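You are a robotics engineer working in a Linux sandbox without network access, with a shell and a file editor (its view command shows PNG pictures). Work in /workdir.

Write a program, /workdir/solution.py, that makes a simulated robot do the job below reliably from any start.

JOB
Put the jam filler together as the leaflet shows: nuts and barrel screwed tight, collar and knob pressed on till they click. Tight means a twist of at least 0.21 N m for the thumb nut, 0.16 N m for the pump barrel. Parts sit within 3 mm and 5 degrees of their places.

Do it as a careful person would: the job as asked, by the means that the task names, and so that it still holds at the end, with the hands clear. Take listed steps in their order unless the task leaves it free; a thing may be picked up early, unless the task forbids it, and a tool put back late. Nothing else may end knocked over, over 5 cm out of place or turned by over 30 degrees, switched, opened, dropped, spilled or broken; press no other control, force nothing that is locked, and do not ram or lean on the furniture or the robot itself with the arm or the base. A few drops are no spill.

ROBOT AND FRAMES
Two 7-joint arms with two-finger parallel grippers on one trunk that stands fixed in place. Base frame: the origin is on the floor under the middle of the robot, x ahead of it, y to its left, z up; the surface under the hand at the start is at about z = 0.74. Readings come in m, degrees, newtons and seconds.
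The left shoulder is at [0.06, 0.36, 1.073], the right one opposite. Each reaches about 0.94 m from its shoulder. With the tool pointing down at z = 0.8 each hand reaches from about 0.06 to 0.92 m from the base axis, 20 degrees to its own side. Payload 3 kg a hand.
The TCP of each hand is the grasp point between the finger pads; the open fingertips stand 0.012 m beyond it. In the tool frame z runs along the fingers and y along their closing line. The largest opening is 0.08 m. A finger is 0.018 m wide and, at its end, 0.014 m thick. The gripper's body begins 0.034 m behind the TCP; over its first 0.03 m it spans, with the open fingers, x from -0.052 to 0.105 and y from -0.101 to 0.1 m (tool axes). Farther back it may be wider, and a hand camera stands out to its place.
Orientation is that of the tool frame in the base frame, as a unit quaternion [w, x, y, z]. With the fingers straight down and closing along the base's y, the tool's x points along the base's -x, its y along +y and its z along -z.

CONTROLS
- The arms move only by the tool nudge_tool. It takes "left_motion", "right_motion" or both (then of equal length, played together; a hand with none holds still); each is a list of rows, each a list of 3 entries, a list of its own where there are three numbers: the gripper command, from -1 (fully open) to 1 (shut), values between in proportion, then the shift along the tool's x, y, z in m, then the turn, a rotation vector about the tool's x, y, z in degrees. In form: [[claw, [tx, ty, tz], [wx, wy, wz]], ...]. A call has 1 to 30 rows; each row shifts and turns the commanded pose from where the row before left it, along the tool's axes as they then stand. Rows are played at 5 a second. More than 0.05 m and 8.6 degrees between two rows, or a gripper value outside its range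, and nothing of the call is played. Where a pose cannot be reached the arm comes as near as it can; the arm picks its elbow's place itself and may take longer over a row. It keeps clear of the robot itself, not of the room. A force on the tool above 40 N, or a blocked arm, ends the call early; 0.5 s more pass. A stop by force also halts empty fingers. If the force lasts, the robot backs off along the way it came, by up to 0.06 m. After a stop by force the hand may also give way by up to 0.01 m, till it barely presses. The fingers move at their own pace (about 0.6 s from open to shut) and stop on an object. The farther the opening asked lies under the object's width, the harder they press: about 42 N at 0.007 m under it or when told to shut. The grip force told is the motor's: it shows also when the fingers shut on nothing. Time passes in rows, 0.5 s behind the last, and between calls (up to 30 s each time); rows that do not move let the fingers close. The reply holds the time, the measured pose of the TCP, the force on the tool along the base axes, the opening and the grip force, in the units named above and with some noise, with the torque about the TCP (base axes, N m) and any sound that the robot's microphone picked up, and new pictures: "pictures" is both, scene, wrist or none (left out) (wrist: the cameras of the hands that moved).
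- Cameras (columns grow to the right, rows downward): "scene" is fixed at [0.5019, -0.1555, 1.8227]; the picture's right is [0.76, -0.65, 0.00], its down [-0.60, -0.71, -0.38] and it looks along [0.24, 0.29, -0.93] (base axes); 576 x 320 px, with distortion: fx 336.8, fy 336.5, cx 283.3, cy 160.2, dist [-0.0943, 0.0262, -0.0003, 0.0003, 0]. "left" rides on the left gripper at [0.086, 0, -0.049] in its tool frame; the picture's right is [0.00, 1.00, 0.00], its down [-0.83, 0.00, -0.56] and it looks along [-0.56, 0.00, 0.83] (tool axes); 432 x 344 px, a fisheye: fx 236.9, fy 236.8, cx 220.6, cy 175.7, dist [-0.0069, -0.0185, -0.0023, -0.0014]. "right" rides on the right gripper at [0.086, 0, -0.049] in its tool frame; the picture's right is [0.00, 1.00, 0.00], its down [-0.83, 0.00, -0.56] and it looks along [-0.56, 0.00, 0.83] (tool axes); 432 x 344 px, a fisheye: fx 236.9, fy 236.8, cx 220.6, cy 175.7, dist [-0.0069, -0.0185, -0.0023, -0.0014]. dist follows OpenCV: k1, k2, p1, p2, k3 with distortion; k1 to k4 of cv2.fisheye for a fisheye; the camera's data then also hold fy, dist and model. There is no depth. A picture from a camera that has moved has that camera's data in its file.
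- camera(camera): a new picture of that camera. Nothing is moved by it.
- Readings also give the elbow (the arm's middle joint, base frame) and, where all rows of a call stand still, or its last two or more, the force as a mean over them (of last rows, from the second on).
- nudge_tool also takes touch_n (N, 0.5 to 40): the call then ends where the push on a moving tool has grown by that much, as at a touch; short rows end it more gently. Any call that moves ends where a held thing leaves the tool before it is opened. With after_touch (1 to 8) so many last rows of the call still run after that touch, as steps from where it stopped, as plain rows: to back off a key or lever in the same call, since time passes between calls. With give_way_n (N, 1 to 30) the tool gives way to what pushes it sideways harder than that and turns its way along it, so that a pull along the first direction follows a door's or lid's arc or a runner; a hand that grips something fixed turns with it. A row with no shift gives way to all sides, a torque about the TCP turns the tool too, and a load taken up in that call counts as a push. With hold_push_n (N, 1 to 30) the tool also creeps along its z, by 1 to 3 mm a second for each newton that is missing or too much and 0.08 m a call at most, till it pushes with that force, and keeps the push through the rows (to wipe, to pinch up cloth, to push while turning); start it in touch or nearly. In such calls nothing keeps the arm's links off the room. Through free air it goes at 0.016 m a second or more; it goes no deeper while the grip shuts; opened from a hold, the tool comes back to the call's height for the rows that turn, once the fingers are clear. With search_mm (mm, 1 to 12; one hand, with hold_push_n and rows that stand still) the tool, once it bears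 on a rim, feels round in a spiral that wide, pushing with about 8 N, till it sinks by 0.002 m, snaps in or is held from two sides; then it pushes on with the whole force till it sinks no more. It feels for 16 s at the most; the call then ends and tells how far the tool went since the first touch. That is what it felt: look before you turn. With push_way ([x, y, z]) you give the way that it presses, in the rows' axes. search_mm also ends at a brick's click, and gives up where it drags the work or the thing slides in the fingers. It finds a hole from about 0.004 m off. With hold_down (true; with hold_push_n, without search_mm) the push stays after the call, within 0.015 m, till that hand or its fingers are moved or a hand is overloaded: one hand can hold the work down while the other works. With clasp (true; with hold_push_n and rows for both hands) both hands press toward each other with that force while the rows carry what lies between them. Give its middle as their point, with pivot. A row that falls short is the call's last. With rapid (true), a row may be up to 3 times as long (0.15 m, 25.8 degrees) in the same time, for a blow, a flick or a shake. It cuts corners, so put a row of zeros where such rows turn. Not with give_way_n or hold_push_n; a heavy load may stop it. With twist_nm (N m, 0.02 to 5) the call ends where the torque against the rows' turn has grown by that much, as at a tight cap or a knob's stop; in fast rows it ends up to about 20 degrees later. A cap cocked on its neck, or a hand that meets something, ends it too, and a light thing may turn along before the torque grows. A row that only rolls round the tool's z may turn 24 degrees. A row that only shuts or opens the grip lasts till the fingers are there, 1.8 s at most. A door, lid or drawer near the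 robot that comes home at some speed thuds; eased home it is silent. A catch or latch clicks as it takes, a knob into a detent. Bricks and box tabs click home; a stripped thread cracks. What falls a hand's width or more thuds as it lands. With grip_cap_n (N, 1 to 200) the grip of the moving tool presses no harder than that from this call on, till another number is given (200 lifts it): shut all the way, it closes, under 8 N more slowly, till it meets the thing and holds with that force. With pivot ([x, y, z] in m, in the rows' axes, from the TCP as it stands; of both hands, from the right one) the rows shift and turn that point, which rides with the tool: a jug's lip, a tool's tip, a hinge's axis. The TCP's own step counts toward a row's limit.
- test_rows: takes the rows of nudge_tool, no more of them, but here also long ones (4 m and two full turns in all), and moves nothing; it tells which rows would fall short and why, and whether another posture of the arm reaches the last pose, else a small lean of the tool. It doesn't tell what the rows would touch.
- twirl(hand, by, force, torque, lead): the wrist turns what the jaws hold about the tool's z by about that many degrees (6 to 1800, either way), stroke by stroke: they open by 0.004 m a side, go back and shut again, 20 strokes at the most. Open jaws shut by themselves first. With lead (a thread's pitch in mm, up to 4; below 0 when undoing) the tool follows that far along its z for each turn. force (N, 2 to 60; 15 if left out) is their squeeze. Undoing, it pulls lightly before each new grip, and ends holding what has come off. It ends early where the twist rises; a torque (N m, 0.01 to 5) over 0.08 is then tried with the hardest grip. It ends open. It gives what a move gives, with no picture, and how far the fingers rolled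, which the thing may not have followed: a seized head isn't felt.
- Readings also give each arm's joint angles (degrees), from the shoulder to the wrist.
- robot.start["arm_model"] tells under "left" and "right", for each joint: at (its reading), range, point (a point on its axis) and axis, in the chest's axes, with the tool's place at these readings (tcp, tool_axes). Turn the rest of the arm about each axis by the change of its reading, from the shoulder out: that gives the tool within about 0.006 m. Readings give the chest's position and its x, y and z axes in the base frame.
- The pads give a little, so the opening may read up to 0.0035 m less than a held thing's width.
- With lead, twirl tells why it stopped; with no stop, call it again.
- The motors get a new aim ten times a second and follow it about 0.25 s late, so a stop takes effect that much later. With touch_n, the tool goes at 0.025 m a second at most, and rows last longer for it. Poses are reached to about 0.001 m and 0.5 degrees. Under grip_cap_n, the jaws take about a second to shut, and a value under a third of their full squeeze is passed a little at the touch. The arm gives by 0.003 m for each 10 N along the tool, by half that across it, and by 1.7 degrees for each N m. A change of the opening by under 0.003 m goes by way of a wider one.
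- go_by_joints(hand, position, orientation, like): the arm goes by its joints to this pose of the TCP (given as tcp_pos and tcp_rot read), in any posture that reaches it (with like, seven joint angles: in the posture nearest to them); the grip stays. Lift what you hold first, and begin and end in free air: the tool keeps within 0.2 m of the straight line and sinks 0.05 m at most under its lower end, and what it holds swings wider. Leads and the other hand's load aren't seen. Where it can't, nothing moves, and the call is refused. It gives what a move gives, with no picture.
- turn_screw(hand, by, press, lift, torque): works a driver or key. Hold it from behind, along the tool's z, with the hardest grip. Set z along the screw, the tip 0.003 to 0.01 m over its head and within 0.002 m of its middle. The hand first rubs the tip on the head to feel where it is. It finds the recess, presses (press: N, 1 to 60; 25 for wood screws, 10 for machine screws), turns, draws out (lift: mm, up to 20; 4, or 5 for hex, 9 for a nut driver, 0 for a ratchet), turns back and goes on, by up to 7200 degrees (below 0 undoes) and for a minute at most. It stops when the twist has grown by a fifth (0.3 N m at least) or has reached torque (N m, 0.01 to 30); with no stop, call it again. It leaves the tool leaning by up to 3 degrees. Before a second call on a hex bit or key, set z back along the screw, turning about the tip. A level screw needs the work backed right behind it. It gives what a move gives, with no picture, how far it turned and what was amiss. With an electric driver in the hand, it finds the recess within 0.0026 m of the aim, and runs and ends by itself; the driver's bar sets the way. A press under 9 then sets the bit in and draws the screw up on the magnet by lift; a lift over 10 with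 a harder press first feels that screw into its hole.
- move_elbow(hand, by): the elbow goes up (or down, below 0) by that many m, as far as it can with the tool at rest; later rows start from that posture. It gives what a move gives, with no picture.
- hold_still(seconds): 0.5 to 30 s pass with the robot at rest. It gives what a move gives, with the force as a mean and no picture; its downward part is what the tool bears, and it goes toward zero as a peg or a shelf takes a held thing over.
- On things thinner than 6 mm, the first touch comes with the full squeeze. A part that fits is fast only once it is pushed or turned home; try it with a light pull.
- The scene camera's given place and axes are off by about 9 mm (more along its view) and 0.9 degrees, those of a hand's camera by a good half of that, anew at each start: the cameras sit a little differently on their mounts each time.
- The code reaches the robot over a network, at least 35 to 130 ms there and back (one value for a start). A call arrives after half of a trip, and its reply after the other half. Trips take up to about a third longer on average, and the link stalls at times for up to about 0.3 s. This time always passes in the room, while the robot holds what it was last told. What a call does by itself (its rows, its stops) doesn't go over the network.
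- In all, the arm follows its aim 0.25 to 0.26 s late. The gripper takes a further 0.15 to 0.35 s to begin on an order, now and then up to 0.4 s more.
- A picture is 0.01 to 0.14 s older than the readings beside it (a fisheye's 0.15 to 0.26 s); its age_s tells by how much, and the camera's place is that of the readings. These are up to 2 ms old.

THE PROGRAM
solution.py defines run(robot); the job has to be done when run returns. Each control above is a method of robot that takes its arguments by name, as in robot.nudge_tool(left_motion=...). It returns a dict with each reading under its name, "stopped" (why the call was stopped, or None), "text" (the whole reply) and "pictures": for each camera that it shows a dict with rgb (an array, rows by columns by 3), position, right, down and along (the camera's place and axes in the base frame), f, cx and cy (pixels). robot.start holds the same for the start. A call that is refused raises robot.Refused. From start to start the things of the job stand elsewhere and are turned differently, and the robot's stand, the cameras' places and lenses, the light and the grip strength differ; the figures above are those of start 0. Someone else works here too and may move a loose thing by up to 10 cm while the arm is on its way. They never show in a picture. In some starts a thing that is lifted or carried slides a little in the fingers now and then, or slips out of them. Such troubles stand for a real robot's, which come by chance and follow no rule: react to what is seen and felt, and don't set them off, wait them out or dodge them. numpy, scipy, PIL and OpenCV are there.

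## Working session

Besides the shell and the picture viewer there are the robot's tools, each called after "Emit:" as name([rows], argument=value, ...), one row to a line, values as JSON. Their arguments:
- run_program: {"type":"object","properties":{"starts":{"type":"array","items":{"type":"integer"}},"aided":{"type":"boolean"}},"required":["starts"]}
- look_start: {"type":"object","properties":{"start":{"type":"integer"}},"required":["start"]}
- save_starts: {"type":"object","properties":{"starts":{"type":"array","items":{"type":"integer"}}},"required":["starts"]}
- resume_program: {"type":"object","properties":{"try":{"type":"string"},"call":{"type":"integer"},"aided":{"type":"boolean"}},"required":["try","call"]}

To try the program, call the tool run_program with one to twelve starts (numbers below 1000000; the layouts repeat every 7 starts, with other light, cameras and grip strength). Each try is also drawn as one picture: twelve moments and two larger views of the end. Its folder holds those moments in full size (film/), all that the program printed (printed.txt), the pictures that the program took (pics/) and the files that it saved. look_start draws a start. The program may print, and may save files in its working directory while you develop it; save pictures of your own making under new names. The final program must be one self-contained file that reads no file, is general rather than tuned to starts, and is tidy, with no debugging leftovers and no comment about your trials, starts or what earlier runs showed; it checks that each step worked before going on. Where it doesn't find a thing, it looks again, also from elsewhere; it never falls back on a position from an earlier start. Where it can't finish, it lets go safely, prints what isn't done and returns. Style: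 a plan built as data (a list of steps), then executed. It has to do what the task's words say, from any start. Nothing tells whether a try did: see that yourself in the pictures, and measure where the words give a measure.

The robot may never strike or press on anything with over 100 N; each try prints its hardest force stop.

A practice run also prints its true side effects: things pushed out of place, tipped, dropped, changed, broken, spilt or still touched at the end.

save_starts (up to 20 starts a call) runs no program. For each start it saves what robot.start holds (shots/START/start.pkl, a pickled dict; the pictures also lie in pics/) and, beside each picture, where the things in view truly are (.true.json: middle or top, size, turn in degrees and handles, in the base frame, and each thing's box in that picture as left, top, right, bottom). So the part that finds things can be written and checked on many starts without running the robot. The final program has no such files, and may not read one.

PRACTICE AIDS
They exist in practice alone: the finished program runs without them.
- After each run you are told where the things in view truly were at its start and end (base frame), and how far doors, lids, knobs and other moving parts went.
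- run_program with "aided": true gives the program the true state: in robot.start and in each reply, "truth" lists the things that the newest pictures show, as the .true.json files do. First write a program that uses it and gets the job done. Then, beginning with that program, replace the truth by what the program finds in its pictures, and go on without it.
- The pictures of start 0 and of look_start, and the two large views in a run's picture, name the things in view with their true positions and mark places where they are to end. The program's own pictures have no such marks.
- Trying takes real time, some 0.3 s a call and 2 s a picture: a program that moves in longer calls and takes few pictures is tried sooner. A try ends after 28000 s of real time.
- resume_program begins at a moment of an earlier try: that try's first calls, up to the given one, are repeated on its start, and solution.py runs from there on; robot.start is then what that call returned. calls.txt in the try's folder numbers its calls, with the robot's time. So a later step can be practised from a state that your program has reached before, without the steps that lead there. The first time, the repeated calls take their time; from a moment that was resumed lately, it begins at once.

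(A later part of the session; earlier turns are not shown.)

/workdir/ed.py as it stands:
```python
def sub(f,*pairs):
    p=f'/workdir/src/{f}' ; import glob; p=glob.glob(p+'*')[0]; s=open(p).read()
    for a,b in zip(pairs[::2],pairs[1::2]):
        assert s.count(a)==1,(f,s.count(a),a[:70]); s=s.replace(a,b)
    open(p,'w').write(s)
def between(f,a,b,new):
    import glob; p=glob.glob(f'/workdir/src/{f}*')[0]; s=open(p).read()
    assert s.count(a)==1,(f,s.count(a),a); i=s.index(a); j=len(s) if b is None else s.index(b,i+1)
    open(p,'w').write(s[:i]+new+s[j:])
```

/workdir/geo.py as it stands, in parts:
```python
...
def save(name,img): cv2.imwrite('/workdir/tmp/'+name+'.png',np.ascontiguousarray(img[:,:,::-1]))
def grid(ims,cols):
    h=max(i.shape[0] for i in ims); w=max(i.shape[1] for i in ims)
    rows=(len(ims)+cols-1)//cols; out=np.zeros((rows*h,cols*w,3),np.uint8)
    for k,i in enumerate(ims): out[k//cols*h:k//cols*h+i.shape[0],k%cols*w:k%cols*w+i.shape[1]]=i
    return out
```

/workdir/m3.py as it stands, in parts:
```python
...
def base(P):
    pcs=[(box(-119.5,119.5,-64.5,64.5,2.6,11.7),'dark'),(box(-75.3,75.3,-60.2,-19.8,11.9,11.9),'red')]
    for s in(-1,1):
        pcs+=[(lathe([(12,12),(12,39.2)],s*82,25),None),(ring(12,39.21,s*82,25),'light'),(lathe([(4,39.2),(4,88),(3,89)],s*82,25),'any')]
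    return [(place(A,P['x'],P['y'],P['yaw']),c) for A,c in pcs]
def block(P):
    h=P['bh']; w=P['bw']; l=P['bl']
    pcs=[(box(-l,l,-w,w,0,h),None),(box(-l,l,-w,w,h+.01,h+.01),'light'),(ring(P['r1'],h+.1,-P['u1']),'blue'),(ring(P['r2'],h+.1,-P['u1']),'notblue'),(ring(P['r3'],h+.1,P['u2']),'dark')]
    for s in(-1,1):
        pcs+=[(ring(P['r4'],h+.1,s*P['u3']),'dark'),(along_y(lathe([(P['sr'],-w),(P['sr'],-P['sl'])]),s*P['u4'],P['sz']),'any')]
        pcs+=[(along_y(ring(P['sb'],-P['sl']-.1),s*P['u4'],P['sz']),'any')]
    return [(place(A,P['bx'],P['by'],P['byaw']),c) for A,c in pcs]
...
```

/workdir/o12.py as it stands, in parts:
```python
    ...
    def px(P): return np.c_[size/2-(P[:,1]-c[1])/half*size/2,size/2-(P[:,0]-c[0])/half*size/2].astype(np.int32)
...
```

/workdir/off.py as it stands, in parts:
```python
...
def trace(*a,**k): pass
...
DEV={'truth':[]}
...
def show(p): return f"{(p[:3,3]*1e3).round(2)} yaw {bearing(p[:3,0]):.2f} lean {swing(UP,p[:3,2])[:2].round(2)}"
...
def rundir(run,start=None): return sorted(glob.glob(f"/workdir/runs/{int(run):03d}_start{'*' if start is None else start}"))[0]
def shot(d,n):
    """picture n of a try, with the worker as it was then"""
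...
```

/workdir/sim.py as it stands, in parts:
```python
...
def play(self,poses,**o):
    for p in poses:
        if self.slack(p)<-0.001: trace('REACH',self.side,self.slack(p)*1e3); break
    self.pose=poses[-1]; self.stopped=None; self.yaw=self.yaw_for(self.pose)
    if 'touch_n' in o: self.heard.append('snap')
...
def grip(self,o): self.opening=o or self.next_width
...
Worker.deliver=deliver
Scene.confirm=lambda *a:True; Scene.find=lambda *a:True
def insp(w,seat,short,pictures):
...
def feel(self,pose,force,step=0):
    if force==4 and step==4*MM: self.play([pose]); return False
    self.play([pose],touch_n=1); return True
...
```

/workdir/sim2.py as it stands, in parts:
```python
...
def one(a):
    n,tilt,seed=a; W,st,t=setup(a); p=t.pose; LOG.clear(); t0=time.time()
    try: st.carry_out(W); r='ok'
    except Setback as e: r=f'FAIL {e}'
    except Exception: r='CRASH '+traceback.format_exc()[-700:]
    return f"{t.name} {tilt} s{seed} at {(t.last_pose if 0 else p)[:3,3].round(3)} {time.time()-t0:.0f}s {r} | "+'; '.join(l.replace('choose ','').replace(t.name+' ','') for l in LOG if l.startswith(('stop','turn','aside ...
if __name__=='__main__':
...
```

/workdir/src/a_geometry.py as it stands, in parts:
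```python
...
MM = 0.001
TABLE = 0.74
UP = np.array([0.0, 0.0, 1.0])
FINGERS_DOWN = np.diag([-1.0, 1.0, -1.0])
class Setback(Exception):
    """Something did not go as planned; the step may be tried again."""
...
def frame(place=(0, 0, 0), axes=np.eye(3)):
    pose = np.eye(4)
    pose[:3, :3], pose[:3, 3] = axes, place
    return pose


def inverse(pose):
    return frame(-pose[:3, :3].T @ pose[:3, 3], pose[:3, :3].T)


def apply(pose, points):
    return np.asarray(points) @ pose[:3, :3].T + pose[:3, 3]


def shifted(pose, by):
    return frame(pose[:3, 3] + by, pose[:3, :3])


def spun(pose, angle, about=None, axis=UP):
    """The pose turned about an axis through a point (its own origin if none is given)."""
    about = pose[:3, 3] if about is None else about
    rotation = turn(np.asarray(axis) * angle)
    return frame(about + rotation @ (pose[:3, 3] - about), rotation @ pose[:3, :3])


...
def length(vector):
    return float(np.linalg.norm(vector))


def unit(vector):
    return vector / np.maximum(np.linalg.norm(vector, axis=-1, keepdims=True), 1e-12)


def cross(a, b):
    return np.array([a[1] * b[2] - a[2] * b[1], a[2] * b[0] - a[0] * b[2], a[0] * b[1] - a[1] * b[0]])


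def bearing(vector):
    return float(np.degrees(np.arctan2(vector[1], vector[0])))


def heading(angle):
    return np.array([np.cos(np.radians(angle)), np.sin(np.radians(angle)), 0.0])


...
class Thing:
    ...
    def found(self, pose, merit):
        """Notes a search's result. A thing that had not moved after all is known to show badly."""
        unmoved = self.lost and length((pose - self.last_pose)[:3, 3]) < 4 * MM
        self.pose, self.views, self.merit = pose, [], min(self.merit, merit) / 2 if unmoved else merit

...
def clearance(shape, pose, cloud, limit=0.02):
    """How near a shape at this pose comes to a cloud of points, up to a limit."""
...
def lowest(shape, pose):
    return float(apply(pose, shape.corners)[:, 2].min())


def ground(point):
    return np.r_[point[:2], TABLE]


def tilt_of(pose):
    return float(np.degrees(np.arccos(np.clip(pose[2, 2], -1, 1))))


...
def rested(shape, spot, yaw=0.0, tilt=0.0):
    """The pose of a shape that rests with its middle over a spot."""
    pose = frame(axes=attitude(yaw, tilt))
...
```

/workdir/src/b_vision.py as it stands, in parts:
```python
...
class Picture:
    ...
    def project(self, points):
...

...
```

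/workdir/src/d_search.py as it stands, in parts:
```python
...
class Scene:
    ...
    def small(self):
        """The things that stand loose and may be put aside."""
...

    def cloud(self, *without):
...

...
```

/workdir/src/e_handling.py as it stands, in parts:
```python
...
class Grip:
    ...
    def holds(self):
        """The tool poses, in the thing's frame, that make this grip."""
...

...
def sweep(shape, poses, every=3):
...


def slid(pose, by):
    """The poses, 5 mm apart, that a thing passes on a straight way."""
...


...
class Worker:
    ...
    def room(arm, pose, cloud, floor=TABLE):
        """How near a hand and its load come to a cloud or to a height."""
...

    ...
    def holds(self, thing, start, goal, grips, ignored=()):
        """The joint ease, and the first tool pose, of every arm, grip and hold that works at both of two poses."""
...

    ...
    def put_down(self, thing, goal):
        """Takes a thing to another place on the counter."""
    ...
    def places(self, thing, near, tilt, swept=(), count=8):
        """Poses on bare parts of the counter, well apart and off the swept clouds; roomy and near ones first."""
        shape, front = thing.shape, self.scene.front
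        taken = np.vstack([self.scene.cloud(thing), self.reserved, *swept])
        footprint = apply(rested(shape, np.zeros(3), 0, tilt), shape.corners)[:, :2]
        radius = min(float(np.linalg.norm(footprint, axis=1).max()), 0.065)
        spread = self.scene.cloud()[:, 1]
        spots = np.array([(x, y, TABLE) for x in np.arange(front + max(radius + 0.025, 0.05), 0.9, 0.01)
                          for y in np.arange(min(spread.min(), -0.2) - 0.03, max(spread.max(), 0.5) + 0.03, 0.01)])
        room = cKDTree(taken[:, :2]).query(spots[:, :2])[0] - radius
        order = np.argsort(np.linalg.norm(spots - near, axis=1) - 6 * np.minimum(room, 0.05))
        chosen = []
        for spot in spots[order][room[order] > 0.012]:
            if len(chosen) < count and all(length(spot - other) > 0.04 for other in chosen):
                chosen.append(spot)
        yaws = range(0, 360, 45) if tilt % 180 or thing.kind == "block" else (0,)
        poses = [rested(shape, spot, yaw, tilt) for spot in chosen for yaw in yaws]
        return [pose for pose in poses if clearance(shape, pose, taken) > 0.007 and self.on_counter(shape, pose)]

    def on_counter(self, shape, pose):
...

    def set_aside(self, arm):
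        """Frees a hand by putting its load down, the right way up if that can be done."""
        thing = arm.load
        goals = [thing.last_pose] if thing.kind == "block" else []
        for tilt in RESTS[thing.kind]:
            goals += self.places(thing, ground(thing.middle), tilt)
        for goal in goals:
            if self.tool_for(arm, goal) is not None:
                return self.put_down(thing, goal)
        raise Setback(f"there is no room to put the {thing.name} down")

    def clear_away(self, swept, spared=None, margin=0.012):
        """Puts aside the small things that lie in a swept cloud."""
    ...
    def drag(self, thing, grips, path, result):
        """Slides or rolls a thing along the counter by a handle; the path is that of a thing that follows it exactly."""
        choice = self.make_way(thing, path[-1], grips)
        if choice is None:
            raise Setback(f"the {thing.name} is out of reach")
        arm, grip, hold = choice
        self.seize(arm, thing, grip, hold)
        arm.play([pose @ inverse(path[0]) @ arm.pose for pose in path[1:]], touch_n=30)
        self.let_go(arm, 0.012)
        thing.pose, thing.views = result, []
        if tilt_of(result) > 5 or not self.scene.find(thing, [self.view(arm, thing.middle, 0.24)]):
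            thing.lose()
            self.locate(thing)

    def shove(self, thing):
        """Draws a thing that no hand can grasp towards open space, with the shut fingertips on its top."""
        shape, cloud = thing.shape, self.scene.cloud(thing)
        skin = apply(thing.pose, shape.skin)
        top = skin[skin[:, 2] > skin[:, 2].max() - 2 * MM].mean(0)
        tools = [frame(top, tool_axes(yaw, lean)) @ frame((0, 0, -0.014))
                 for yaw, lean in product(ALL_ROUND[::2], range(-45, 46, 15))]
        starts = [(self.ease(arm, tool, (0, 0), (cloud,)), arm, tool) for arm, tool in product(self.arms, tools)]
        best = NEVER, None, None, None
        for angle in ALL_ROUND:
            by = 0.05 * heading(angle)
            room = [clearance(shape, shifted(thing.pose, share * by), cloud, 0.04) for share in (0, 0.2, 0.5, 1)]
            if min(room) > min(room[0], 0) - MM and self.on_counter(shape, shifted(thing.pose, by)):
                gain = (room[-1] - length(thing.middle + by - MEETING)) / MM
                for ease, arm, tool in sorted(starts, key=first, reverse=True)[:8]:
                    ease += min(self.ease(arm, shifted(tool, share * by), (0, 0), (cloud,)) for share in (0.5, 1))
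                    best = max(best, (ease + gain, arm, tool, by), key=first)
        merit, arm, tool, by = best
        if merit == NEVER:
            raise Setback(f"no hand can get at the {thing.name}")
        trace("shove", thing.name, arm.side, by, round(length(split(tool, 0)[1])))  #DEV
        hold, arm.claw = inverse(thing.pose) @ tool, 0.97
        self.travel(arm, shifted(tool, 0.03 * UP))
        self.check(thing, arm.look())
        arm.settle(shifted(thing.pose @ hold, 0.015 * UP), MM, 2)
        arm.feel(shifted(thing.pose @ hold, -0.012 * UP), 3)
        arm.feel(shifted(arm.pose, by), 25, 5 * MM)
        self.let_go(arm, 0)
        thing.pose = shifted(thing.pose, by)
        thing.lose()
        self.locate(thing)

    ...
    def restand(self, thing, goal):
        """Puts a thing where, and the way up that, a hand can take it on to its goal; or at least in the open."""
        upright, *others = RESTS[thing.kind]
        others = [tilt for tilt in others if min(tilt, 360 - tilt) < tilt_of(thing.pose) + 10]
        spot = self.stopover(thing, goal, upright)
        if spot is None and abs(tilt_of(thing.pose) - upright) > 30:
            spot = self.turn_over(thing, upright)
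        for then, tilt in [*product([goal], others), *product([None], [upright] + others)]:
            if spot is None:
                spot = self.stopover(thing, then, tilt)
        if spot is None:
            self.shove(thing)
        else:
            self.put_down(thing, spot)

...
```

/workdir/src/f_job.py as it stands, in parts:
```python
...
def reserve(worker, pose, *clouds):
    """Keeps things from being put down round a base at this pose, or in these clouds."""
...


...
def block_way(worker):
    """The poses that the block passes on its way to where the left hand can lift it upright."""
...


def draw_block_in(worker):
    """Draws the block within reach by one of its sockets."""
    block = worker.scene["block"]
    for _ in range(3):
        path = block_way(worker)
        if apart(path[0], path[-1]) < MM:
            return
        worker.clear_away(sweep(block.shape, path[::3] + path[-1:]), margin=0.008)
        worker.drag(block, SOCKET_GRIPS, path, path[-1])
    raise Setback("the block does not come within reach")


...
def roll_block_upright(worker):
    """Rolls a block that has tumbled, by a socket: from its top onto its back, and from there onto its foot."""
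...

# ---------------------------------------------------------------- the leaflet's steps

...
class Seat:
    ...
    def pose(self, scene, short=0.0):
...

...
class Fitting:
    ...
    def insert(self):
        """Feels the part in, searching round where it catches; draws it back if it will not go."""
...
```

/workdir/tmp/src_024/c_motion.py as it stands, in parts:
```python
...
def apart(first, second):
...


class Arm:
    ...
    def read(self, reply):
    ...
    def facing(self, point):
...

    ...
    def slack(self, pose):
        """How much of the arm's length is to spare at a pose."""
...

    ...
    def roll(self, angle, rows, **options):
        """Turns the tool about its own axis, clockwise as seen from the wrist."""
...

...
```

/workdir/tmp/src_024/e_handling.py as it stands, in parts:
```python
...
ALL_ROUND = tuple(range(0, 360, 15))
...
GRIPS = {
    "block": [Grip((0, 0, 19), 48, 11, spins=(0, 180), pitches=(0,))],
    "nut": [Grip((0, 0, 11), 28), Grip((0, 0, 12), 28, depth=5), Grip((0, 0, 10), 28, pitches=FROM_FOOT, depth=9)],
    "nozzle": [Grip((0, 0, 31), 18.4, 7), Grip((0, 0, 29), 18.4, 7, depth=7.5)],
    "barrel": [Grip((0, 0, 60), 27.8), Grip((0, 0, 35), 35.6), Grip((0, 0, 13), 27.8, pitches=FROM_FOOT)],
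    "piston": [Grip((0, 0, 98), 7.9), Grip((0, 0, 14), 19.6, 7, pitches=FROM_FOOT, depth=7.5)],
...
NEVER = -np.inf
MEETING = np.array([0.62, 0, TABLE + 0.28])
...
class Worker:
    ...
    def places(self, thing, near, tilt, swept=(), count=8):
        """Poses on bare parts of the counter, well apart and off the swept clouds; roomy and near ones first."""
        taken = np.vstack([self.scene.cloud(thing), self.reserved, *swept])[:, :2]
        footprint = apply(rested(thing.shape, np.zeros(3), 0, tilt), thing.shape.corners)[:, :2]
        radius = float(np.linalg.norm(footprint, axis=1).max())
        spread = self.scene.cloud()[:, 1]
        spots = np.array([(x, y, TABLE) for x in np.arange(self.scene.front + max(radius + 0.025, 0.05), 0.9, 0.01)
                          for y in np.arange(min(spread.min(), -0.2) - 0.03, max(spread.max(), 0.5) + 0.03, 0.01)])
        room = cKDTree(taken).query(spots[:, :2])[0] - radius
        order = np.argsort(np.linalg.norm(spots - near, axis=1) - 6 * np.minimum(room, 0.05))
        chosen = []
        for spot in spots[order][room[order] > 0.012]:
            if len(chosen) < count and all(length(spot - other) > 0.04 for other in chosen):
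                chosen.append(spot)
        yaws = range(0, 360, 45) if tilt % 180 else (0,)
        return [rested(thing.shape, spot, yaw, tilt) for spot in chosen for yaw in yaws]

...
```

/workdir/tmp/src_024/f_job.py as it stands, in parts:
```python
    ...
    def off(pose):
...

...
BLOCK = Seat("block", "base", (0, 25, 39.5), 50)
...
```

```bash
cd /workdir && cat > /tmp/e.py <<'E'
import sys; sys.path.insert(0,'/workdir')
from ed import *
sub('e_','''        arm.play([pose @ inverse(path[0]) @ arm.pose for pose in path[1:]], touch_n=30)
''','''        arm.play([thing.pose @ inverse(path[0]) @ pose @ inverse(thing.pose) @ arm.pose for pose in path[1:]], touch_n=30)
''','''        best = NEVER, None, None, None
        for angle in ALL_ROUND:
            by = 0.05 * heading(angle)
''','''        starts = sorted(starts, key=first, reverse=True)[:8]
        best = NEVER, None, None, None
        for angle in ALL_ROUND:
            by = 0.05 * heading(angle)
''','''                gain = (room[-1] - length(thing.middle + by - MEETING)) / MM
                for ease, arm, tool in sorted(starts, key=first, reverse=True)[:8]:
                    ease += min(self.ease(arm, shifted(tool, share * by), (0, 0), (cloud,)) for share in (0.5, 1))
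                    best = max(best, (ease + gain, arm, tool, by), key=first)
''','''                for ease, arm, tool in starts:
                    ease += min(self.ease(arm, shifted(tool, share * by), (0, 0), (cloud,)) for share in (0.5, 1))
                    gain = (room[-1] - 0.4 * by @ heading(arm.facing(top))) / MM
                    best = max(best, (ease + gain, arm, tool, by), key=first)
''','''        arm.feel(shifted(arm.pose, by), 25, 5 * MM)
''','''        arm.play(slid(arm.pose, by)[1:], hold_push_n=5, push_way=(-arm.pose[2, :3]).tolist())
''','''            goals += self.places(thing, ground(thing.middle), tilt)
''','''            goals += self.places(thing, ground(thing.middle), tilt)
        lowered = shifted(thing.pose, UP * (TABLE - lowest(thing.shape, thing.pose)))
        goals += [shifted(lowered, (apply(goal, thing.shape.middle) - thing.middle) * (1, 1, 0)) for goal in goals]
''')
sub('f_','''        worker.drag(block, SOCKET_GRIPS, path, path[-1])
''','''        grips = sorted(SOCKET_GRIPS, key=lambda grip: length(apply(block.pose, np.multiply(grip.point, MM)) - shoulder))
        worker.drag(block, grips, path, path[-1])
''','''    block = worker.scene["block"]
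    for _ in range(3):''','''    block, shoulder = worker.scene["block"], worker.left.shoulder
    for _ in range(3):''')
s=open('/workdir/sim.py').read()
s=s.replace("Scene.confirm=lambda","Worker.locate=lambda w,t:t.found(t.last_pose,1.0)\nScene.confirm=lambda")
open('/workdir/sim.py','w').write(s)
s=open('/workdir/sim2.py').read()
s=s.replace("('stop','turn','aside','REACH')","('stop','turn','aside','REACH','shove','roll','block spots')")
open('/workdir/sim2.py','w').write(s)
E
python3 /tmp/e.py && (timeout 500 python3 sim.py 0 6 > tmp/s1.txt 2>&1 & P=1 timeout 500 python3 sim2.py 'block' 7 > tmp/s2.txt 2>&1; wait; cat tmp/s1.txt tmp/s2.txt | cut -c1-420)
```

```text
0 True 31 aside collar [0.611 0.09  0.74 ] [ 0.595  -0.0376  0.74  ]; aside right nut [0.647 0.26  0.74 ] [0.605  0.3424 0.74  ]; aside lid [0.679 0.439 0.74 ] [0.6199 0.5424 0.74  ]; aside hopper [ 0.8492 -0.2303  0.746 ] [ 0.618  -0.2576  0.74  ]; aside hopper [ 0.618  -0.2576  0.74  ] [ 0.618  -0.1756  0.74  ]
1 True 22 aside right nut [0.7   0.338 0.74 ] [0.725  0.3542 0.74  ]; aside cage [0.775 0.49  0.74 ] [0.775  0.5942 0.74  ]; aside hopper [ 0.8416 -0.1938  0.746 ] [ 0.618  -0.2858  0.74  ]
2 True 19 aside right nut [0.658 0.296 0.74 ] [0.615  0.3474 0.74  ]; aside hopper [ 0.8628 -0.1967  0.746 ] [ 0.628  -0.2126  0.74  ]
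3 True 17 aside left nut [0.827 0.455 0.74 ] [0.725  0.5594 0.74  ]; aside right nut [0.823 0.393 0.74 ] [0.725  0.3694 0.74  ]; aside hopper [ 0.8428 -0.1647  0.746 ] [ 0.618  -0.2506  0.74  ]
4 True 13 aside hopper [ 0.8756 -0.2318  0.746 ] [ 0.638  -0.2338  0.74  ]
5 True 19 aside collar [0.648 0.027 0.74 ] [ 0.685  -0.0275  0.74  ]; aside right nut [0.691 0.272 0.74 ] [0.755  0.3425 0.74  ]; aside left nut [0.804 0.485 0.74 ] [0.725  0.5025 0.74  ]; aside hopper [ 0.8469 -0.2159  0.746 ] [ 0.688  -0.3175  0.74  ]
6 True 21 aside left nut [0.783 0.364 0.74 ] [0.745  0.3585 0.74  ]; aside right nut [0.781 0.441 0.74 ] [0.695  0.5485 0.74  ]; aside hopper [ 0.8489 -0.2375  0.746 ] [ 0.718  -0.3415  0.74  ]
block 0 s9 at [0.858 0.377 0.74 ] 1s ok | 
block 0 s10 at [0.893 0.361 0.74 ] 1s ok | aside right nut [0.823 0.393 0.74 ] [0.765  0.4094 0.74  ]
block 0 s11 at [0.746 0.256 0.752] 1s ok | stopover 0 [0.8486 0.2626 0.74  ] 40.1
block 0 s12 at [0.847 0.387 0.74 ] 0s ok | 
block 0 s13 at [0.779 0.248 0.74 ] 4s ok | stopover 0 False -inf; stopover 0 False -inf; shove left [ 0.0433 -0.025   0.    ] 0; stopover 0 [ 0.6986 -0.0351  0.74  ] 47.3
block 0 s14 at [0.869 0.346 0.74 ] 5s FAIL no hand can take the block to its place | aside left nut [0.741 0.343 0.74 ] [0.775  0.2724 0.74  ]; stopover 0 False -inf; stopover 0 [0.836  0.1924 0.74  ] 41.2; stopover 0 False -inf; stopover 0 [0.836  0.1924 0.74  ] 41.2; stopover 0 False -inf; stopover 0 [0.836  0.1924 0.74  ] 41.2
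block 0 s15 at [0.797 0.261 0.74 ] 0s ok | 
block 180 s9 at [0.848 0.362 0.772] 32s FAIL the block does not come upright | spots 0 []; shove left [0.   0.05 0.  ] 0; spots 0 []; shove left [-0.0354  0.0354  0.    ] 0; spots 0 []; shove left [ 0.0354 -0.0354  0.    ] 0; spots 0 []; shove left [-0.0354  0.0354  0.    ] 0; spots 0 []; shove left [ 0.0354 -0.0354  0.    ] 0; spots 0 []; shove left [-0.0354  0.0354  0.    ] 0; spots 0 []; shove left [ 0.0354 -0.035
block 180 s10 at [0.878 0.371 0.772] 1s FAIL the block is out of reach | aside right nut [0.823 0.393 0.74 ] [0.765  0.4094 0.74  ]
block 180 s11 at [0.759 0.269 0.784] 29s FAIL the block does not come upright | spots 1 [845.  245.2 771.7] yaw 180.00 lean [-0.02  0.  ]; roll 180 [845.  245.2 771.7] yaw 180.00 lean [-0.02  0.  ]; spots 0 []; shove left [ 0.025  -0.0433  0.    ] 15; spots 0 []; shove left [-0.025   0.0433  0.    ] 15; spots 0 []; shove left [ 0.025  -0.0433  0.    ] 15; spots 0 []; shove left [-0.025   0.0433  0.    ] 15; spots 0 [
block 180 s12 at [0.844 0.374 0.772] 10s FAIL no hand can take the block to its place | spots 1 [835.   391.51 771.7 ] yaw 180.00 lean [-0.02  0.  ]; roll 180 [835.   391.51 771.7 ] yaw 180.00 lean [-0.02  0.  ]; spots 1 [845.   398.36 764.  ] yaw 180.00 lean [90. -0.]; roll 270 [845.   398.36 764.  ] yaw 180.00 lean [90. -0.]; stopover 0 False -inf; stopover 0 False -inf; shove left [-0.0129 -0.0483  0.    ] 0; stop
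block 180 s13 at [0.797 0.25  0.772] 24s FAIL the block does not come upright | spots 0 []; shove left [ 0.0354 -0.0354  0.    ] 0; spots 0 []; shove left [-0.0433  0.025   0.    ] 0; spots 0 []; shove left [ 0.0433 -0.025   0.    ] 0; spots 0 []; shove left [-0.0433  0.025   0.    ] 0; spots 0 []; shove left [ 0.0433 -0.025   0.    ] 0; spots 0 []; shove left [-0.0433  0.025   0.    ] 0; spots 0 []; shove left [ 0.0
block 180 s14 at [0.877 0.362 0.772] 6s ok | aside left nut [0.741 0.343 0.74 ] [0.795  0.2224 0.74  ]; spots 2 [835.   361.36 771.7 ] yaw 180.00 lean [-0.02  0.  ]; roll 180 [835.   361.36 771.7 ] yaw 180.00 lean [-0.02  0.  ]; roll 270 [835.   411.09 764.  ] yaw 180.00 lean [90. -0.]; stopover 0 [0.8186 0.3587 0.74  ] 47.3
block 180 s15 at [0.779 0.259 0.772] 22s FAIL the block does not come upright | spots 0 []; shove left [0.   0.05 0.  ] 0; spots 0 []; shove left [0.   0.05 0.  ] 0; spots 0 []; shove left [-0.   -0.05  0.  ] 0; spots 0 []; shove left [0.   0.05 0.  ] 0; spots 0 []; shove left [-0.   -0.05  0.  ] 0; spots 0 []; shove left [0.   0.05 0.  ] 0; spots 0 []; shove left [-0.   -0.05  0.  ] 0
block 270 s9 at [0.844 0.357 0.764] 23s ok | spots 0 []; shove left [0.   0.05 0.  ] 0; spots 0 []; shove left [-0.0354  0.0354  0.    ] 0; spots 0 []; shove left [-0.0433  0.025   0.    ] 0; spots 0 []; shove left [-0.0354  0.0354  0.    ] 0; spots 0 []; shove left [-0.0433  0.025   0.    ] 0; spots 1 [683.79 648.57 764.  ] yaw -135.00 lean [63.64 63.64]; roll 270 [683.79 648.57 764.  ] yaw -135.00 lean [63.64 63.64
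block 270 s10 at [0.872 0.375 0.764] 9s ok | aside right nut [0.823 0.393 0.74 ] [0.765  0.3994 0.74  ]; spots 1 [845.   315.21 764.  ] yaw 180.00 lean [90. -0.]; roll 270 [845.   315.21 764.  ] yaw 180.00 lean [90. -0.]
block 270 s11 at [0.763 0.274 0.776] 22s ok | spots 0 []; shove left [-0.025   0.0433  0.    ] 0; spots 0 []; shove left [-0.0354  0.0354  0.    ] 0; spots 1 [845.   262.05 764.  ] yaw 180.00 lean [90. -0.]; roll 270 [845.   262.05 764.  ] yaw 180.00 lean [90. -0.]
block 270 s12 at [0.823 0.395 0.764] 9s FAIL no hand can take the block to its place | spots 1 [835.   398.36 764.  ] yaw 180.00 lean [90. -0.]; roll 270 [835.   398.36 764.  ] yaw 180.00 lean [90. -0.]; stopover 0 False -inf; stopover 0 False -inf; shove left [-0.   -0.05  0.  ] 0; stopover 0 False -inf; stopover 0 False -inf; shove left [0.0483 0.0129 0.    ] 15; stopover 0 False -inf; stopover 0 False -inf; shove 
block 270 s13 at [0.804 0.251 0.764] 33s FAIL the block does not come upright | spots 0 []; shove left [ 0.025  -0.0433  0.    ] 0; spots 0 []; shove left [ 0.0129 -0.0483  0.    ] 0; spots 0 []; shove left [-0.0129  0.0483  0.    ] 0; spots 0 []; shove left [ 0.0129 -0.0483  0.    ] 0; spots 0 []; shove left [-0.0129  0.0483  0.    ] 0; spots 0 []; shove left [ 0.0129 -0.0483  0.    ] 0; spots 0 []; shove left [-0.0
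block 270 s14 at [0.879 0.368 0.764] 32s FAIL the block does not come upright | spots 0 []; shove left [0.025  0.0433 0.    ] 15; spots 0 []; shove left [-0.0354 -0.0354  0.    ] 15; spots 0 []; shove left [0.0354 0.0354 0.    ] 15; spots 0 []; shove left [-0.0354 -0.0354  0.    ] 15; spots 0 []; shove left [0.0354 0.0354 0.    ] 15; spots 0 []; shove left [-0.0354 -0.0354  0.    ] 15; spots 0 []; shove left [0.0354 
block 270 s15 at [0.772 0.259 0.764] 23s FAIL the block does not come upright | spots 0 []; shove left [0.   0.05 0.  ] 0; spots 0 []; shove left [ 0.0129 -0.0483  0.    ] 0; spots 0 []; shove left [-0.0129  0.0483  0.    ] 0; spots 0 []; shove left [ 0.0129 -0.0483  0.    ] 0; spots 0 []; shove left [-0.0129  0.0483  0.    ] 0; spots 0 []; shove left [ 0.0129 -0.0483  0.    ] 0; spots 0 []; shove left [-0.0129  0.04
```

```bash
cd /workdir && cat > /tmp/e.py <<'E'
import sys; sys.path.insert(0,'/workdir')
from ed import *
between('f_','''def draw_block_in(worker):''','''# ---------------------------------------------------------------- the leaflet''','''def draw_block_in(worker, path):
    """Draws the block within reach by one of its sockets."""
    block, shoulder = worker.scene["block"], worker.left.shoulder
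    grips = sorted(SOCKET_GRIPS, key=lambda grip: length(apply(block.pose, np.multiply(grip.point, MM)) - shoulder))
    if not worker.holds(block, block.pose, path[-1], grips, worker.scene.small()):
        return worker.shove(block)
    clear_for_block(worker, path)
    worker.drag(block, grips, path, path[-1])


def clear_for_block(worker, path):
    swept = sweep(worker.scene["block"].shape, path[::3] + path[-1:])
    reserve(worker, worker.scene["base"].pose, swept)
    worker.clear_away(swept, margin=0.008)


def rolled(shape, pose):
    """The poses of a thing that is tipped about a lower edge, along its x, until it is nearly on its next side."""
    corners, axis = apply(pose, shape.corners), unit(pose[:3, 0] * (1, 1, 0))
    lower = corners[corners[:, 2] < corners[:, 2].min() + 3 * MM]
    edge = lower[(lower @ cross(axis, UP)).argmax()]
    return [spun(pose, angle, edge, axis) for angle in range(0, 81, 4)]


def block_roll(pose):
    """How far the block is rolled: 0 on its foot, 180 on its top, 270 on its back."""
    return 0 if tilt_of(pose) < 45 else 180 if tilt_of(pose) > 135 else 270


def block_path(scene, pose):
    """The room that the block needs on the counter: where it lies, and for a roll unless it is upright."""
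    return rolled(scene["block"].shape, pose) if block_roll(pose) else [pose]


def block_ease(worker, pose):
    """How well the block can go on from a pose: to its seat if it is upright, else by a roll."""
    scene, block = worker.scene, worker.scene["block"]
    grips, goal = GRIPS["block"], BLOCK.pose(scene)
    if block_roll(pose):
        path = block_path(scene, pose)
        grips, goal = SOCKET_GRIPS, path[-1]
        if lowest(block.shape, pose) > TABLE + 3 * MM or not block_fits(worker, path[::5], 4 * MM):
            return NEVER
    return max([ease for ease, _ in worker.holds(block, pose, goal, grips, scene.small()).values()], default=NEVER)


def block_fits(worker, poses, margin):
    scene, block = worker.scene, worker.scene["block"]
    fixed = scene.cloud(block, *scene.small())
    return all(worker.on_counter(block.shape, pose) and clearance(block.shape, pose, fixed) > margin for pose in poses)


def relay_block(worker):
    """Lays the block, the same way up, beside the base where it can go on and little has to be cleared."""
    scene, block = worker.scene, worker.scene["block"]
    spots = [scene["base"].place + (x, y, 0) for x in (-0.02, 0.03, 0.08, 0.13) for y in (0.2, 0.25, 0.3, 0.35)]
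    merits = []
    for spot, yaw in product(spots, range(0, 360, 30)):
        pose = rested(block.shape, spot, yaw, block_roll(block.pose))
        path = block_path(scene, pose)[::10]
        if block_fits(worker, path, 0.015):
            swept = sweep(block.shape, path)
            in_way = sum(clearance(thing.shape, thing.pose, swept) < 0.015 for thing in scene.small())
            merits.append((block_ease(worker, pose) - 6 * in_way, pose))
    for merit, pose in sorted(merits, key=first, reverse=True)[:40]:
        if merit > NEVER and worker.holds(block, block.pose, pose, GRIPS["block"], scene.small()):
            trace("relay", merit, show(pose))  #DEV
            clear_for_block(worker, block_path(scene, pose))
            return worker.put_down(block, pose)
    worker.shove(block)


def ready_block(worker):
    """Gets the block within reach and upright; if it has tumbled it is rolled by a socket, a side at a time."""
    scene, block = worker.scene, worker.scene["block"]
    for _ in range(10):
        way_in = block_way(worker)
        if apart(way_in[0], way_in[-1]) > MM:
            draw_block_in(worker, way_in)
        elif block_ease(worker, block.pose) == NEVER:
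            relay_block(worker)
        elif block_roll(block.pose):
            path = block_path(scene, block.pose)
            trace("roll", show(block.pose))  #DEV
            clear_for_block(worker, path)
            worker.drag(block, SOCKET_GRIPS, path, rested(block.shape, ground(apply(path[-1], block.shape.middle)),
                                                          bearing(block.pose[:3, 0]), block_roll(block.pose) + 90))
        else:
            return reserve(worker, scene["base"].pose)
    raise Setback("the block cannot be got ready for lifting")


''')
sub('f_','''        draw_block_in(worker)
        reserve(worker, base.pose)
        roll_block_upright(worker)
''','''        ready_block(worker)
''')
sub('e_','''                    gain = (room[-1] - 0.4 * by @ heading(arm.facing(top))) / MM
''','''                    pull = 1.5 if arm.slack(frame(top, FINGERS_DOWN)) < 0.012 else 0.2
                    gain = (room[-1] - pull * by @ heading(arm.facing(top))) / MM
''','hold_push_n=5, push_way','hold_push_n=12, push_way',
'''        radius = min(float(np.linalg.norm(footprint, axis=1).max()), 0.065)
''','''        radius = float(np.linalg.norm(footprint, axis=1).max())
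''','''        yaws = range(0, 360, 45) if tilt % 180 or thing.kind == "block" else (0,)
        poses = [rested(shape, spot, yaw, tilt) for spot in chosen for yaw in yaws]
        return [pose for pose in poses if clearance(shape, pose, taken) > 0.007 and self.on_counter(shape, pose)]
''','''        yaws = range(0, 360, 45) if tilt % 180 or thing.kind == "block" else (0,)
        return [rested(shape, spot, yaw, tilt) for spot in chosen for yaw in yaws]
''','''        others = [tilt for tilt in others if min(tilt, 360 - tilt) < tilt_of(thing.pose) + 10]''','''        others = [tilt for tilt in others if tilt < tilt_of(thing.pose) + 10]''')
s=open('/workdir/sim2.py').read()
s=s.replace("'block spots'","'relay'")
open('/workdir/sim2.py','w').write(s)
s=open('/workdir/off.py').read()
E
python3 /tmp/e.py && (P=2 timeout 560 python3 sim2.py 'block' 10 > tmp/s2.txt 2>&1; wait; cat tmp/s2.txt | sed -E 's/lean \[[^]]*\]//g; s/ 0.74 +\]/]/g; s/ +/ /g' | cut -c1-520)
```

```text
block 0 s9 at [0.858 0.377] 1s ok | 
block 0 s10 at [0.893 0.361] 2s ok | aside right nut [0.823 0.393] [0.765 0.4094]
block 0 s11 at [0.746 0.256 0.752] 5s ok | relay 37.5 [700.5 527.79 740. ] yaw 30.00 ; aside lid [0.672 0.455] [0.7099 0.4062]
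block 0 s12 at [0.847 0.387] 0s ok | 
block 0 s13 at [0.779 0.248] 10s ok | shove left [ 0.0433 -0.025 0. ] 0; relay 37.3 [800.5 377.79 740. ] yaw 30.00 ; aside left nut [0.783 0.364] [0.595 0.3385]
block 0 s14 at [0.869 0.346] 6s ok | aside left nut [0.741 0.343] [0.775 0.2724]; relay 43.3 [800.5 377.79 740. ] yaw 30.00 
block 0 s15 at [0.797 0.261] 0s ok | 
block 0 s16 at [0.803 0.449 0.752] 0s ok | 
block 0 s17 at [0.875 0.419 0.752] 3s FAIL no hand can take the right nut to its place | aside left nut [0.827 0.455] [0.725 0.5594]; aside right nut [0.823 0.393] [0.725 0.3694]
block 0 s18 at [0.814 0.292] 0s ok | 
block 180 s9 at [0.848 0.362 0.772] 31s ok | relay 34.2 [646. 520. 771.7] yaw -90.00 ; aside lid [0.662 0.45 ] [0.8099 0.2474]; roll [646. 520. 771.7] yaw -90.00 ; relay 33.6 [697.08 506.27 764. ] yaw -30.00 ; roll [697.08 506.27 764. ] yaw -30.00 
block 180 s10 at [0.878 0.371 0.772] 33s ok | shove left [-0.0354 -0.0354 0. ] 15; relay 34.9 [646. 430. 771.7] yaw -90.00 ; aside lid [0.665 0.46 ] [0.7499 0.4294]; roll [646. 430. 771.7] yaw -90.00 ; relay 34.7 [639.15 480. 764. ] yaw -90.00 ; roll [639.15 480. 764. ] yaw -90.00 
block 180 s11 at [0.759 0.269 0.784] 29s ok | relay 34.8 [646. 470. 771.7] yaw -90.00 ; aside lid [0.672 0.455] [0.8099 0.4062]; roll [646. 470. 771.7] yaw -90.00 ; relay 34.8 [639.15 470. 764. ] yaw -90.00 ; roll [639.15 470. 764. ] yaw -90.00 
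block 180 s12 at [0.844 0.374 0.772] 21s ok | relay 32.0 [755. 379. 771.7] yaw 180.00 ; aside lid [0.663 0.402] [0.7299 0.5425]; roll [755. 379. 771.7] yaw 180.00 ; roll [755. 428.73 764. ] yaw 180.00 ; aside lid [0.7299 0.5425] [0.7299 0.5925]; aside left nut [0.804 0.485] [0.815 0.5425]; relay 43.3 [700.5 427.79 740. ] yaw 30.00 
block 180 s13 at [0.797 0.25 0.772] 32s ok | relay 35.0 [646. 420. 771.7] yaw -90.00 ; aside lid [0.664 0.432] [ 0.7099 -0.0315 ]; roll [646. 420. 771.7] yaw -90.00 ; relay 34.8 [639.15 470. 764. ] yaw -90.00 ; roll [639.15 470. 764. ] yaw -90.00 
block 180 s14 at [0.877 0.362 0.772] 14s FAIL there is no room to put the lid aside | aside left nut [0.741 0.343] [0.795 0.2224]; relay 34.8 [646. 470. 771.7] yaw -90.00 
block 180 s15 at [0.779 0.259 0.772] 23s FAIL there is no room to put the lid aside | shove left [0.0129 0.0483 0. ] 0; relay 35.0 [646. 420. 771.7] yaw -90.00 
block 180 s16 at [0.801 0.431 0.784] 23s ok | relay 34.2 [646. 520. 771.7] yaw -90.00 ; aside lid [0.662 0.45 ] [0.8199 0.2574]; roll [646. 520. 771.7] yaw -90.00 ; relay 33.6 [697.08 506.27 764. ] yaw -30.00 ; roll [697.08 506.27 764. ] yaw -30.00 
block 180 s17 at [0.79 0.295 0.772] 20s ok | relay 34.9 [646. 430. 771.7] yaw -90.00 ; aside lid [0.665 0.46 ] [0.7499 0.4494]; roll [646. 430. 771.7] yaw -90.00 ; relay 34.7 [639.15 480. 764. ] yaw -90.00 ; roll [639.15 480. 764. ] yaw -90.00 
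block 180 s18 at [0.809 0.254 0.772] 23s ok | relay 34.8 [646. 470. 771.7] yaw -90.00 ; aside lid [0.672 0.455] [0.8299 0.4262]; roll [646. 470. 771.7] yaw -90.00 ; relay 34.8 [639.15 470. 764. ] yaw -90.00 ; roll [639.15 470. 764. ] yaw -90.00 
block 270 s9 at [0.844 0.357 0.764] 12s ok | relay 27.6 [697.08 506.27 764. ] yaw -30.00 ; aside lid [0.662 0.45 ] [0.8299 0.2374]; roll [697.08 506.27 764. ] yaw -30.00 
block 270 s10 at [0.872 0.375 0.764] 13s ok | aside right nut [0.823 0.393] [0.765 0.3994]; relay 28.7 [639.15 480. 764. ] yaw -90.00 ; aside lid [0.665 0.46 ] [0.7399 0.4794]; roll [639.15 480. 764. ] yaw -90.00 
block 270 s11 at [0.763 0.274 0.776] 12s ok | relay 28.8 [639.15 470. 764. ] yaw -90.00 ; aside lid [0.672 0.455] [0.8099 0.4062]; roll [639.15 470. 764. ] yaw -90.00 
block 270 s12 at [0.823 0.395 0.764] 16s ok | relay 27.0 [697.08 383.73 764. ] yaw -150.00 ; aside lid [0.663 0.402] [0.7299 0.5425]; roll [697.08 383.73 764. ] yaw -150.00 ; aside cage [0.647 0.508] [0.795 0.6125]
block 270 s13 at [0.804 0.251 0.764] 13s ok | relay 28.8 [639.15 470. 764. ] yaw -90.00 ; aside lid [0.664 0.432] [ 0.7099 -0.0315 ]; roll [639.15 470. 764. ] yaw -90.00 
block 270 s14 at [0.879 0.368 0.764] 13s ok | relay 28.8 [639.15 470. 764. ] yaw -90.00 ; aside lid [0.679 0.439] [0.8299 0.2324]; roll [639.15 470. 764. ] yaw -90.00 
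block 270 s15 at [0.772 0.259 0.764] 13s ok | relay 28.8 [639.15 470. 764. ] yaw -90.00 ; aside lid [0.672 0.452] [0.7399 0.4142]; roll [639.15 470. 764. ] yaw -90.00 
block 270 s16 at [0.8 0.424 0.776] 12s ok | relay 27.6 [697.08 506.27 764. ] yaw -30.00 ; aside lid [0.662 0.45 ] [0.8199 0.2574]; roll [697.08 506.27 764. ] yaw -30.00 
block 270 s17 at [0.85 0.424 0.764] 14s ok | aside left nut [0.827 0.455] [0.775 0.4594]; aside right nut [0.823 0.393] [0.745 0.3794]; relay 28.7 [639.15 480. 764. ] yaw -90.00 ; aside lid [0.665 0.46 ] [0.8099 0.2494]; roll [639.15 480. 764. ] yaw -90.00 
block 270 s18 at [0.816 0.255 0.764] 12s ok | relay 28.8 [639.15 470. 764. ] yaw -90.00 ; aside lid [0.672 0.455] [0.8299 0.4162]; roll [639.15 470. 764. ] yaw -90.00 
```

```bash
cd /workdir && cat > /tmp/e.py <<'E'
import sys; sys.path.insert(0,'/workdir')
from ed import *
between('f_','''def relay_block(worker):''','''def ready_block(''','''def after_roll(block, pose):
    middle = apply(rolled(block.shape, pose)[-1], block.shape.middle)
    return rested(block.shape, ground(middle), bearing(pose[:3, 0]), (block_roll(pose) + 90) % 360)


def relay_block(worker):
    """Lays the block, the same way up, beside the base where it can go on and little has to be cleared."""
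    scene, block = worker.scene, worker.scene["block"]
    roll, options = block_roll(block.pose), []
    for x, y, yaw in product(range(-20, 160, 40), range(160, 360, 45), range(0, 360, 30)):
        pose = rested(block.shape, scene["base"].place + (x * MM, y * MM, 0), yaw, roll)
        path = block_path(scene, pose)[::10]
        if block_fits(worker, path, 0.015):
            swept = sweep(block.shape, path)
            in_way = [thing for thing in scene.small() if clearance(thing.shape, thing.pose, swept) < 0.015]
            trouble = sum(worker.tried[thing] * 10 + 300 * thing.shape.radius for thing in in_way)
            options.append((block_ease(worker, pose) - trouble, pose, in_way))
    options = [(merit - 8 * (roll and block_ease(worker, after_roll(block, pose)) == NEVER), pose, in_way)
               for merit, pose, in_way in sorted(options, key=first, reverse=True)[:40] if merit > NEVER]
    for _, pose, in_way in sorted(options, key=first, reverse=True):
        if worker.holds(block, block.pose, pose, GRIPS["block"], scene.small()):
            trace("relay", _, show(pose))  #DEV
            worker.tried.update(in_way)
            clear_for_block(worker, block_path(scene, pose))
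            return worker.put_down(block, pose)
    worker.shove(block)


''')
sub('f_','''            worker.drag(block, SOCKET_GRIPS, path, rested(block.shape, ground(apply(path[-1], block.shape.middle)),
                                                          bearing(block.pose[:3, 0]), block_roll(block.pose) + 90))
''','''            worker.drag(block, SOCKET_GRIPS, path, after_roll(block, block.pose))
''')
E
python3 /tmp/e.py && (P=2 timeout 570 python3 sim2.py 'block' 10 > tmp/s2.txt 2>&1; wait; cat tmp/s2.txt | sed -E 's/lean \[[^]]*\]//g; s/ 0.74 +\]/]/g; s/ +/ /g' | cut -c1-420)
```

```text
block 0 s9 at [0.858 0.377] 1s ok | 
block 0 s10 at [0.893 0.361] 2s ok | aside right nut [0.823 0.393] [0.765 0.4094]
block 0 s11 at [0.746 0.256 0.752] 6s ok | relay 42.4 [824. 330. 740.] yaw -90.00 
block 0 s12 at [0.847 0.387] 0s ok | 
block 0 s13 at [0.779 0.248] 14s ok | shove left [ 0.0433 -0.025 0. ] 0; relay 39.0 [815. 339. 740.] yaw 0.00 ; aside left nut [0.783 0.364] [0.595 0.3385]
block 0 s14 at [0.869 0.346] 7s ok | aside left nut [0.741 0.343] [0.775 0.2724]; relay 43.3 [810.5 382.79 740. ] yaw 30.00 
block 0 s15 at [0.797 0.261] 0s ok | 
block 0 s16 at [0.803 0.449 0.752] 0s ok | 
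block 0 s17 at [0.875 0.419 0.752] 3s FAIL no hand can take the right nut to its place | aside left nut [0.827 0.455] [0.725 0.5594]; aside right nut [0.823 0.393] [0.725 0.3694]
block 0 s18 at [0.814 0.292] 0s ok | 
block 180 s9 at [0.848 0.362 0.772] 24s ok | relay 26.5 [810.5 517.79 771.7 ] yaw -150.00 ; aside cage [0.765 0.549] [0.695 0.5874]; roll [810.5 517.79 771.7 ] yaw -150.00 ; aside cage [0.695 0.5874] [0.595 0.6074]; roll [785.64 560.86 764. ] yaw -150.00 
block 180 s10 at [0.878 0.371 0.772] 24s ok | shove left [-0.0354 -0.0354 0. ] 15; relay 26.5 [810.5 527.79 771.7 ] yaw -150.00 ; aside cage [0.799 0.534] [0.745 0.3794]; roll [810.5 527.79 771.7 ] yaw -150.00 ; roll [785.64 570.86 764. ] yaw -150.00 
block 180 s11 at [0.759 0.269 0.784] 28s ok | relay 22.0 [659.5 427.79 771.7 ] yaw 150.00 ; aside lid [0.672 0.455] [0.8199 0.3862]; roll [659.5 427.79 771.7 ] yaw 150.00 ; roll [684.36 470.86 764. ] yaw 150.00 ; aside cage [0.766 0.481] [0.815 0.5362]; relay 43.4 [690.5 517.79 740. ] yaw 30.00 
block 180 s12 at [0.844 0.374 0.772] 23s ok | relay 33.4 [815. 474. 771.7] yaw 180.00 ; aside left nut [0.804 0.485] [0.755 0.3625]; roll [815. 474. 771.7] yaw 180.00 ; aside lid [0.663 0.402] [ 0.6999 -0.0275 ]; roll [815. 523.73 764. ] yaw 180.00 ; relay 43.4 [770.5 517.79 740. ] yaw 30.00 
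block 180 s13 at [0.797 0.25 0.772] 19s ok | relay 31.1 [775. 519. 771.7] yaw 180.00 ; aside cage [0.772 0.516] [0.615 0.5385]; roll [775. 519. 771.7] yaw 180.00 ; aside lid [0.664 0.432] [0.8099 0.2285]; roll [775. 568.73 764. ] yaw 180.00 ; relay 43.4 [690.5 517.79 740. ] yaw 30.00 
block 180 s14 at [0.877 0.362 0.772] 23s FAIL there is no room to put the lid aside | aside left nut [0.741 0.343] [0.795 0.2224]; relay 23.7 [770.5 427.79 771.7 ] yaw -150.00 ; aside lid [0.679 0.439] [0.6399 0.5324]; roll [770.5 427.79 771.7 ] yaw -150.00 ; roll [745.64 470.86 764. ] yaw -150.00 ; aside lid [0.6399 0.5324] [0.6199 0.5924]; aside cage [0.774 0.525] [0.735 0.6124]
block 180 s15 at [0.779 0.259 0.772] 29s FAIL there is no room to put the lid aside | shove left [0.0129 0.0483 0. ] 0; relay 21.1 [815. 366. 771.7] yaw 0.00 ; aside left nut [0.877 0.343] [0.835 0.4642]; aside right nut [0.7 0.338] [0.615 0.3442]; roll [815. 366. 771.7] yaw 0.00 
block 180 s16 at [0.801 0.431 0.784] 15s ok | relay 26.5 [810.5 517.79 771.7 ] yaw -150.00 ; aside cage [0.765 0.549] [0.695 0.5874]; roll [810.5 517.79 771.7 ] yaw -150.00 ; aside cage [0.695 0.5874] [0.595 0.6074]; roll [785.64 560.86 764. ] yaw -150.00 
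block 180 s17 at [0.79 0.295 0.772] 14s ok | relay 26.5 [810.5 527.79 771.7 ] yaw -150.00 ; aside cage [0.799 0.534] [0.635 0.5694]; roll [810.5 527.79 771.7 ] yaw -150.00 ; roll [785.64 570.86 764. ] yaw -150.00 
block 180 s18 at [0.809 0.254 0.772] 13s FAIL there is no room to put the lid aside | relay 22.0 [659.5 427.79 771.7 ] yaw 150.00 
block 270 s9 at [0.844 0.357 0.764] 21s ok | relay 18.4 [687.08 496.27 764. ] yaw -30.00 ; aside lid [0.662 0.45 ] [0.8299 0.2374]; roll [687.08 496.27 764. ] yaw -30.00 
block 270 s10 at [0.872 0.375 0.764] 20s ok | aside right nut [0.823 0.393] [0.765 0.3994]; relay 19.6 [639.15 475. 764. ] yaw -90.00 ; aside lid [0.665 0.46 ] [0.7399 0.4794]; roll [639.15 475. 764. ] yaw -90.00 
block 270 s11 at [0.763 0.274 0.776] 26s ok | relay 19.6 [639.15 465. 764. ] yaw -90.00 ; aside lid [0.672 0.455] [0.8099 0.4062]; roll [639.15 465. 764. ] yaw -90.00 
block 270 s12 at [0.823 0.395 0.764] 17s ok | relay 27.9 [815. 494.15 764. ] yaw 0.00 ; aside left nut [0.804 0.485] [0.765 0.3825]; roll [815. 494.15 764. ] yaw 0.00 
block 270 s13 at [0.804 0.251 0.764] 19s ok | relay 19.6 [639.15 465. 764. ] yaw -90.00 ; aside lid [0.664 0.432] [ 0.7099 -0.0315 ]; roll [639.15 465. 764. ] yaw -90.00 
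block 270 s14 at [0.879 0.368 0.764] 26s ok | relay 18.5 [681.27 517.92 764. ] yaw -120.00 ; aside lid [0.679 0.439] [0.8299 0.2324]; roll [681.27 517.92 764. ] yaw -120.00 
block 270 s15 at [0.772 0.259 0.764] 17s ok | relay 19.6 [639.15 465. 764. ] yaw -90.00 ; aside lid [0.672 0.452] [0.7399 0.4142]; roll [639.15 465. 764. ] yaw -90.00 
block 270 s16 at [0.8 0.424 0.776] 26s ok | relay 18.4 [687.08 496.27 764. ] yaw -30.00 ; aside lid [0.662 0.45 ] [0.8199 0.2574]; roll [687.08 496.27 764. ] yaw -30.00 
block 270 s17 at [0.85 0.424 0.764] 19s ok | aside left nut [0.827 0.455] [0.775 0.4594]; aside right nut [0.823 0.393] [0.745 0.3794]; relay 19.6 [639.15 475. 764. ] yaw -90.00 ; aside lid [0.665 0.46 ] [0.8099 0.2494]; roll [639.15 475. 764. ] yaw -90.00 
block 270 s18 at [0.816 0.255 0.764] 29s ok | relay 19.6 [639.15 465. 764. ] yaw -90.00 ; aside lid [0.672 0.455] [0.8299 0.4162]; roll [639.15 465. 764. ] yaw -90.00 
```

```bash
cd /workdir && cat o12.py | head -40; cat > /tmp/d.py <<'E'
import sys; sys.path.insert(0,'/workdir')
from off import *
ims=[]
for s in (38,39,40,41):
    d=rundir(24,s); p=shot(d,0)
    xs=np.arange(1.3,0.4,-0.003); ys=np.arange(1.1,-0.2,-0.003)
    pts=np.stack(np.broadcast_arrays(xs[:,None],ys[None],TABLE),-1); px=p.project(pts).astype(np.float32)
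    im=cv2.remap(p.raw,px[...,0],px[...,1],cv2.INTER_LINEAR)
    for y in (0.5,0.6,0.7,0.8,0.9): j=int((1.1-y)/0.003); im[::3,j]=(0,255,255); cv2.putText(im,str(y),(j-12,12),0,0.4,(255,255,0),1)
    for x in (0.55,0.75,0.95,1.15): i=int((1.3-x)/0.003); im[i,::3]=(0,255,255); cv2.putText(im,str(x),(2,i-2),0,0.4,(255,255,0),1)
    ims.append(im)
save('a',grid(ims,2))
E
python3 /tmp/d.py
```

```text
from o10 import *
def top(W,t,tools=(),size=330,half=0.16):
    im=np.full((size,size,3),255,np.uint8); c=t.middle
    def px(P): return np.c_[size/2-(P[:,1]-c[1])/half*size/2,size/2-(P[:,0]-c[0])/half*size/2].astype(np.int32)
    pcs=[(apply(o.pose,pc.points),o) for o in W.scene.known() for pc in o.shape.solids]
    for P,o in sorted(pcs,key=lambda x:x[0][:,2].max()):
        g=int(np.clip(230-(P[:,2].max()-TABLE)*1500,40,230)); h=cv2.convexHull(px(P))
        cv2.fillConvexPoly(im,h,(255,60,60) if o is t else (g,g,g)); cv2.polylines(im,[h],True,(0,0,0))
    cv2.polylines(im,[cv2.convexHull(px(apply(t.pose,t.shape.corners)))],True,(255,0,0))
    return im
if __name__=='__main__':
    ims=[]
    for a in [(6,94,18),(6,94,19),(8,0,25),(9,94,27),(9,94,28),(10,0,30),(10,90,31),(12,90,36)]:
        W,st,t=setup(a); print(t.name,a,t.middle.round(3),round(bearing(t.pose[:3,2])),'here',lst(W,t,t.pose),'ign',lst(W,t,t.pose,W.scene.small()),'\n   there',lst(W,t,st.seat.pose(W.scene,st.seat.rest)))
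        ims.append(top(W,t))
    save('a',grid(ims,4))
```

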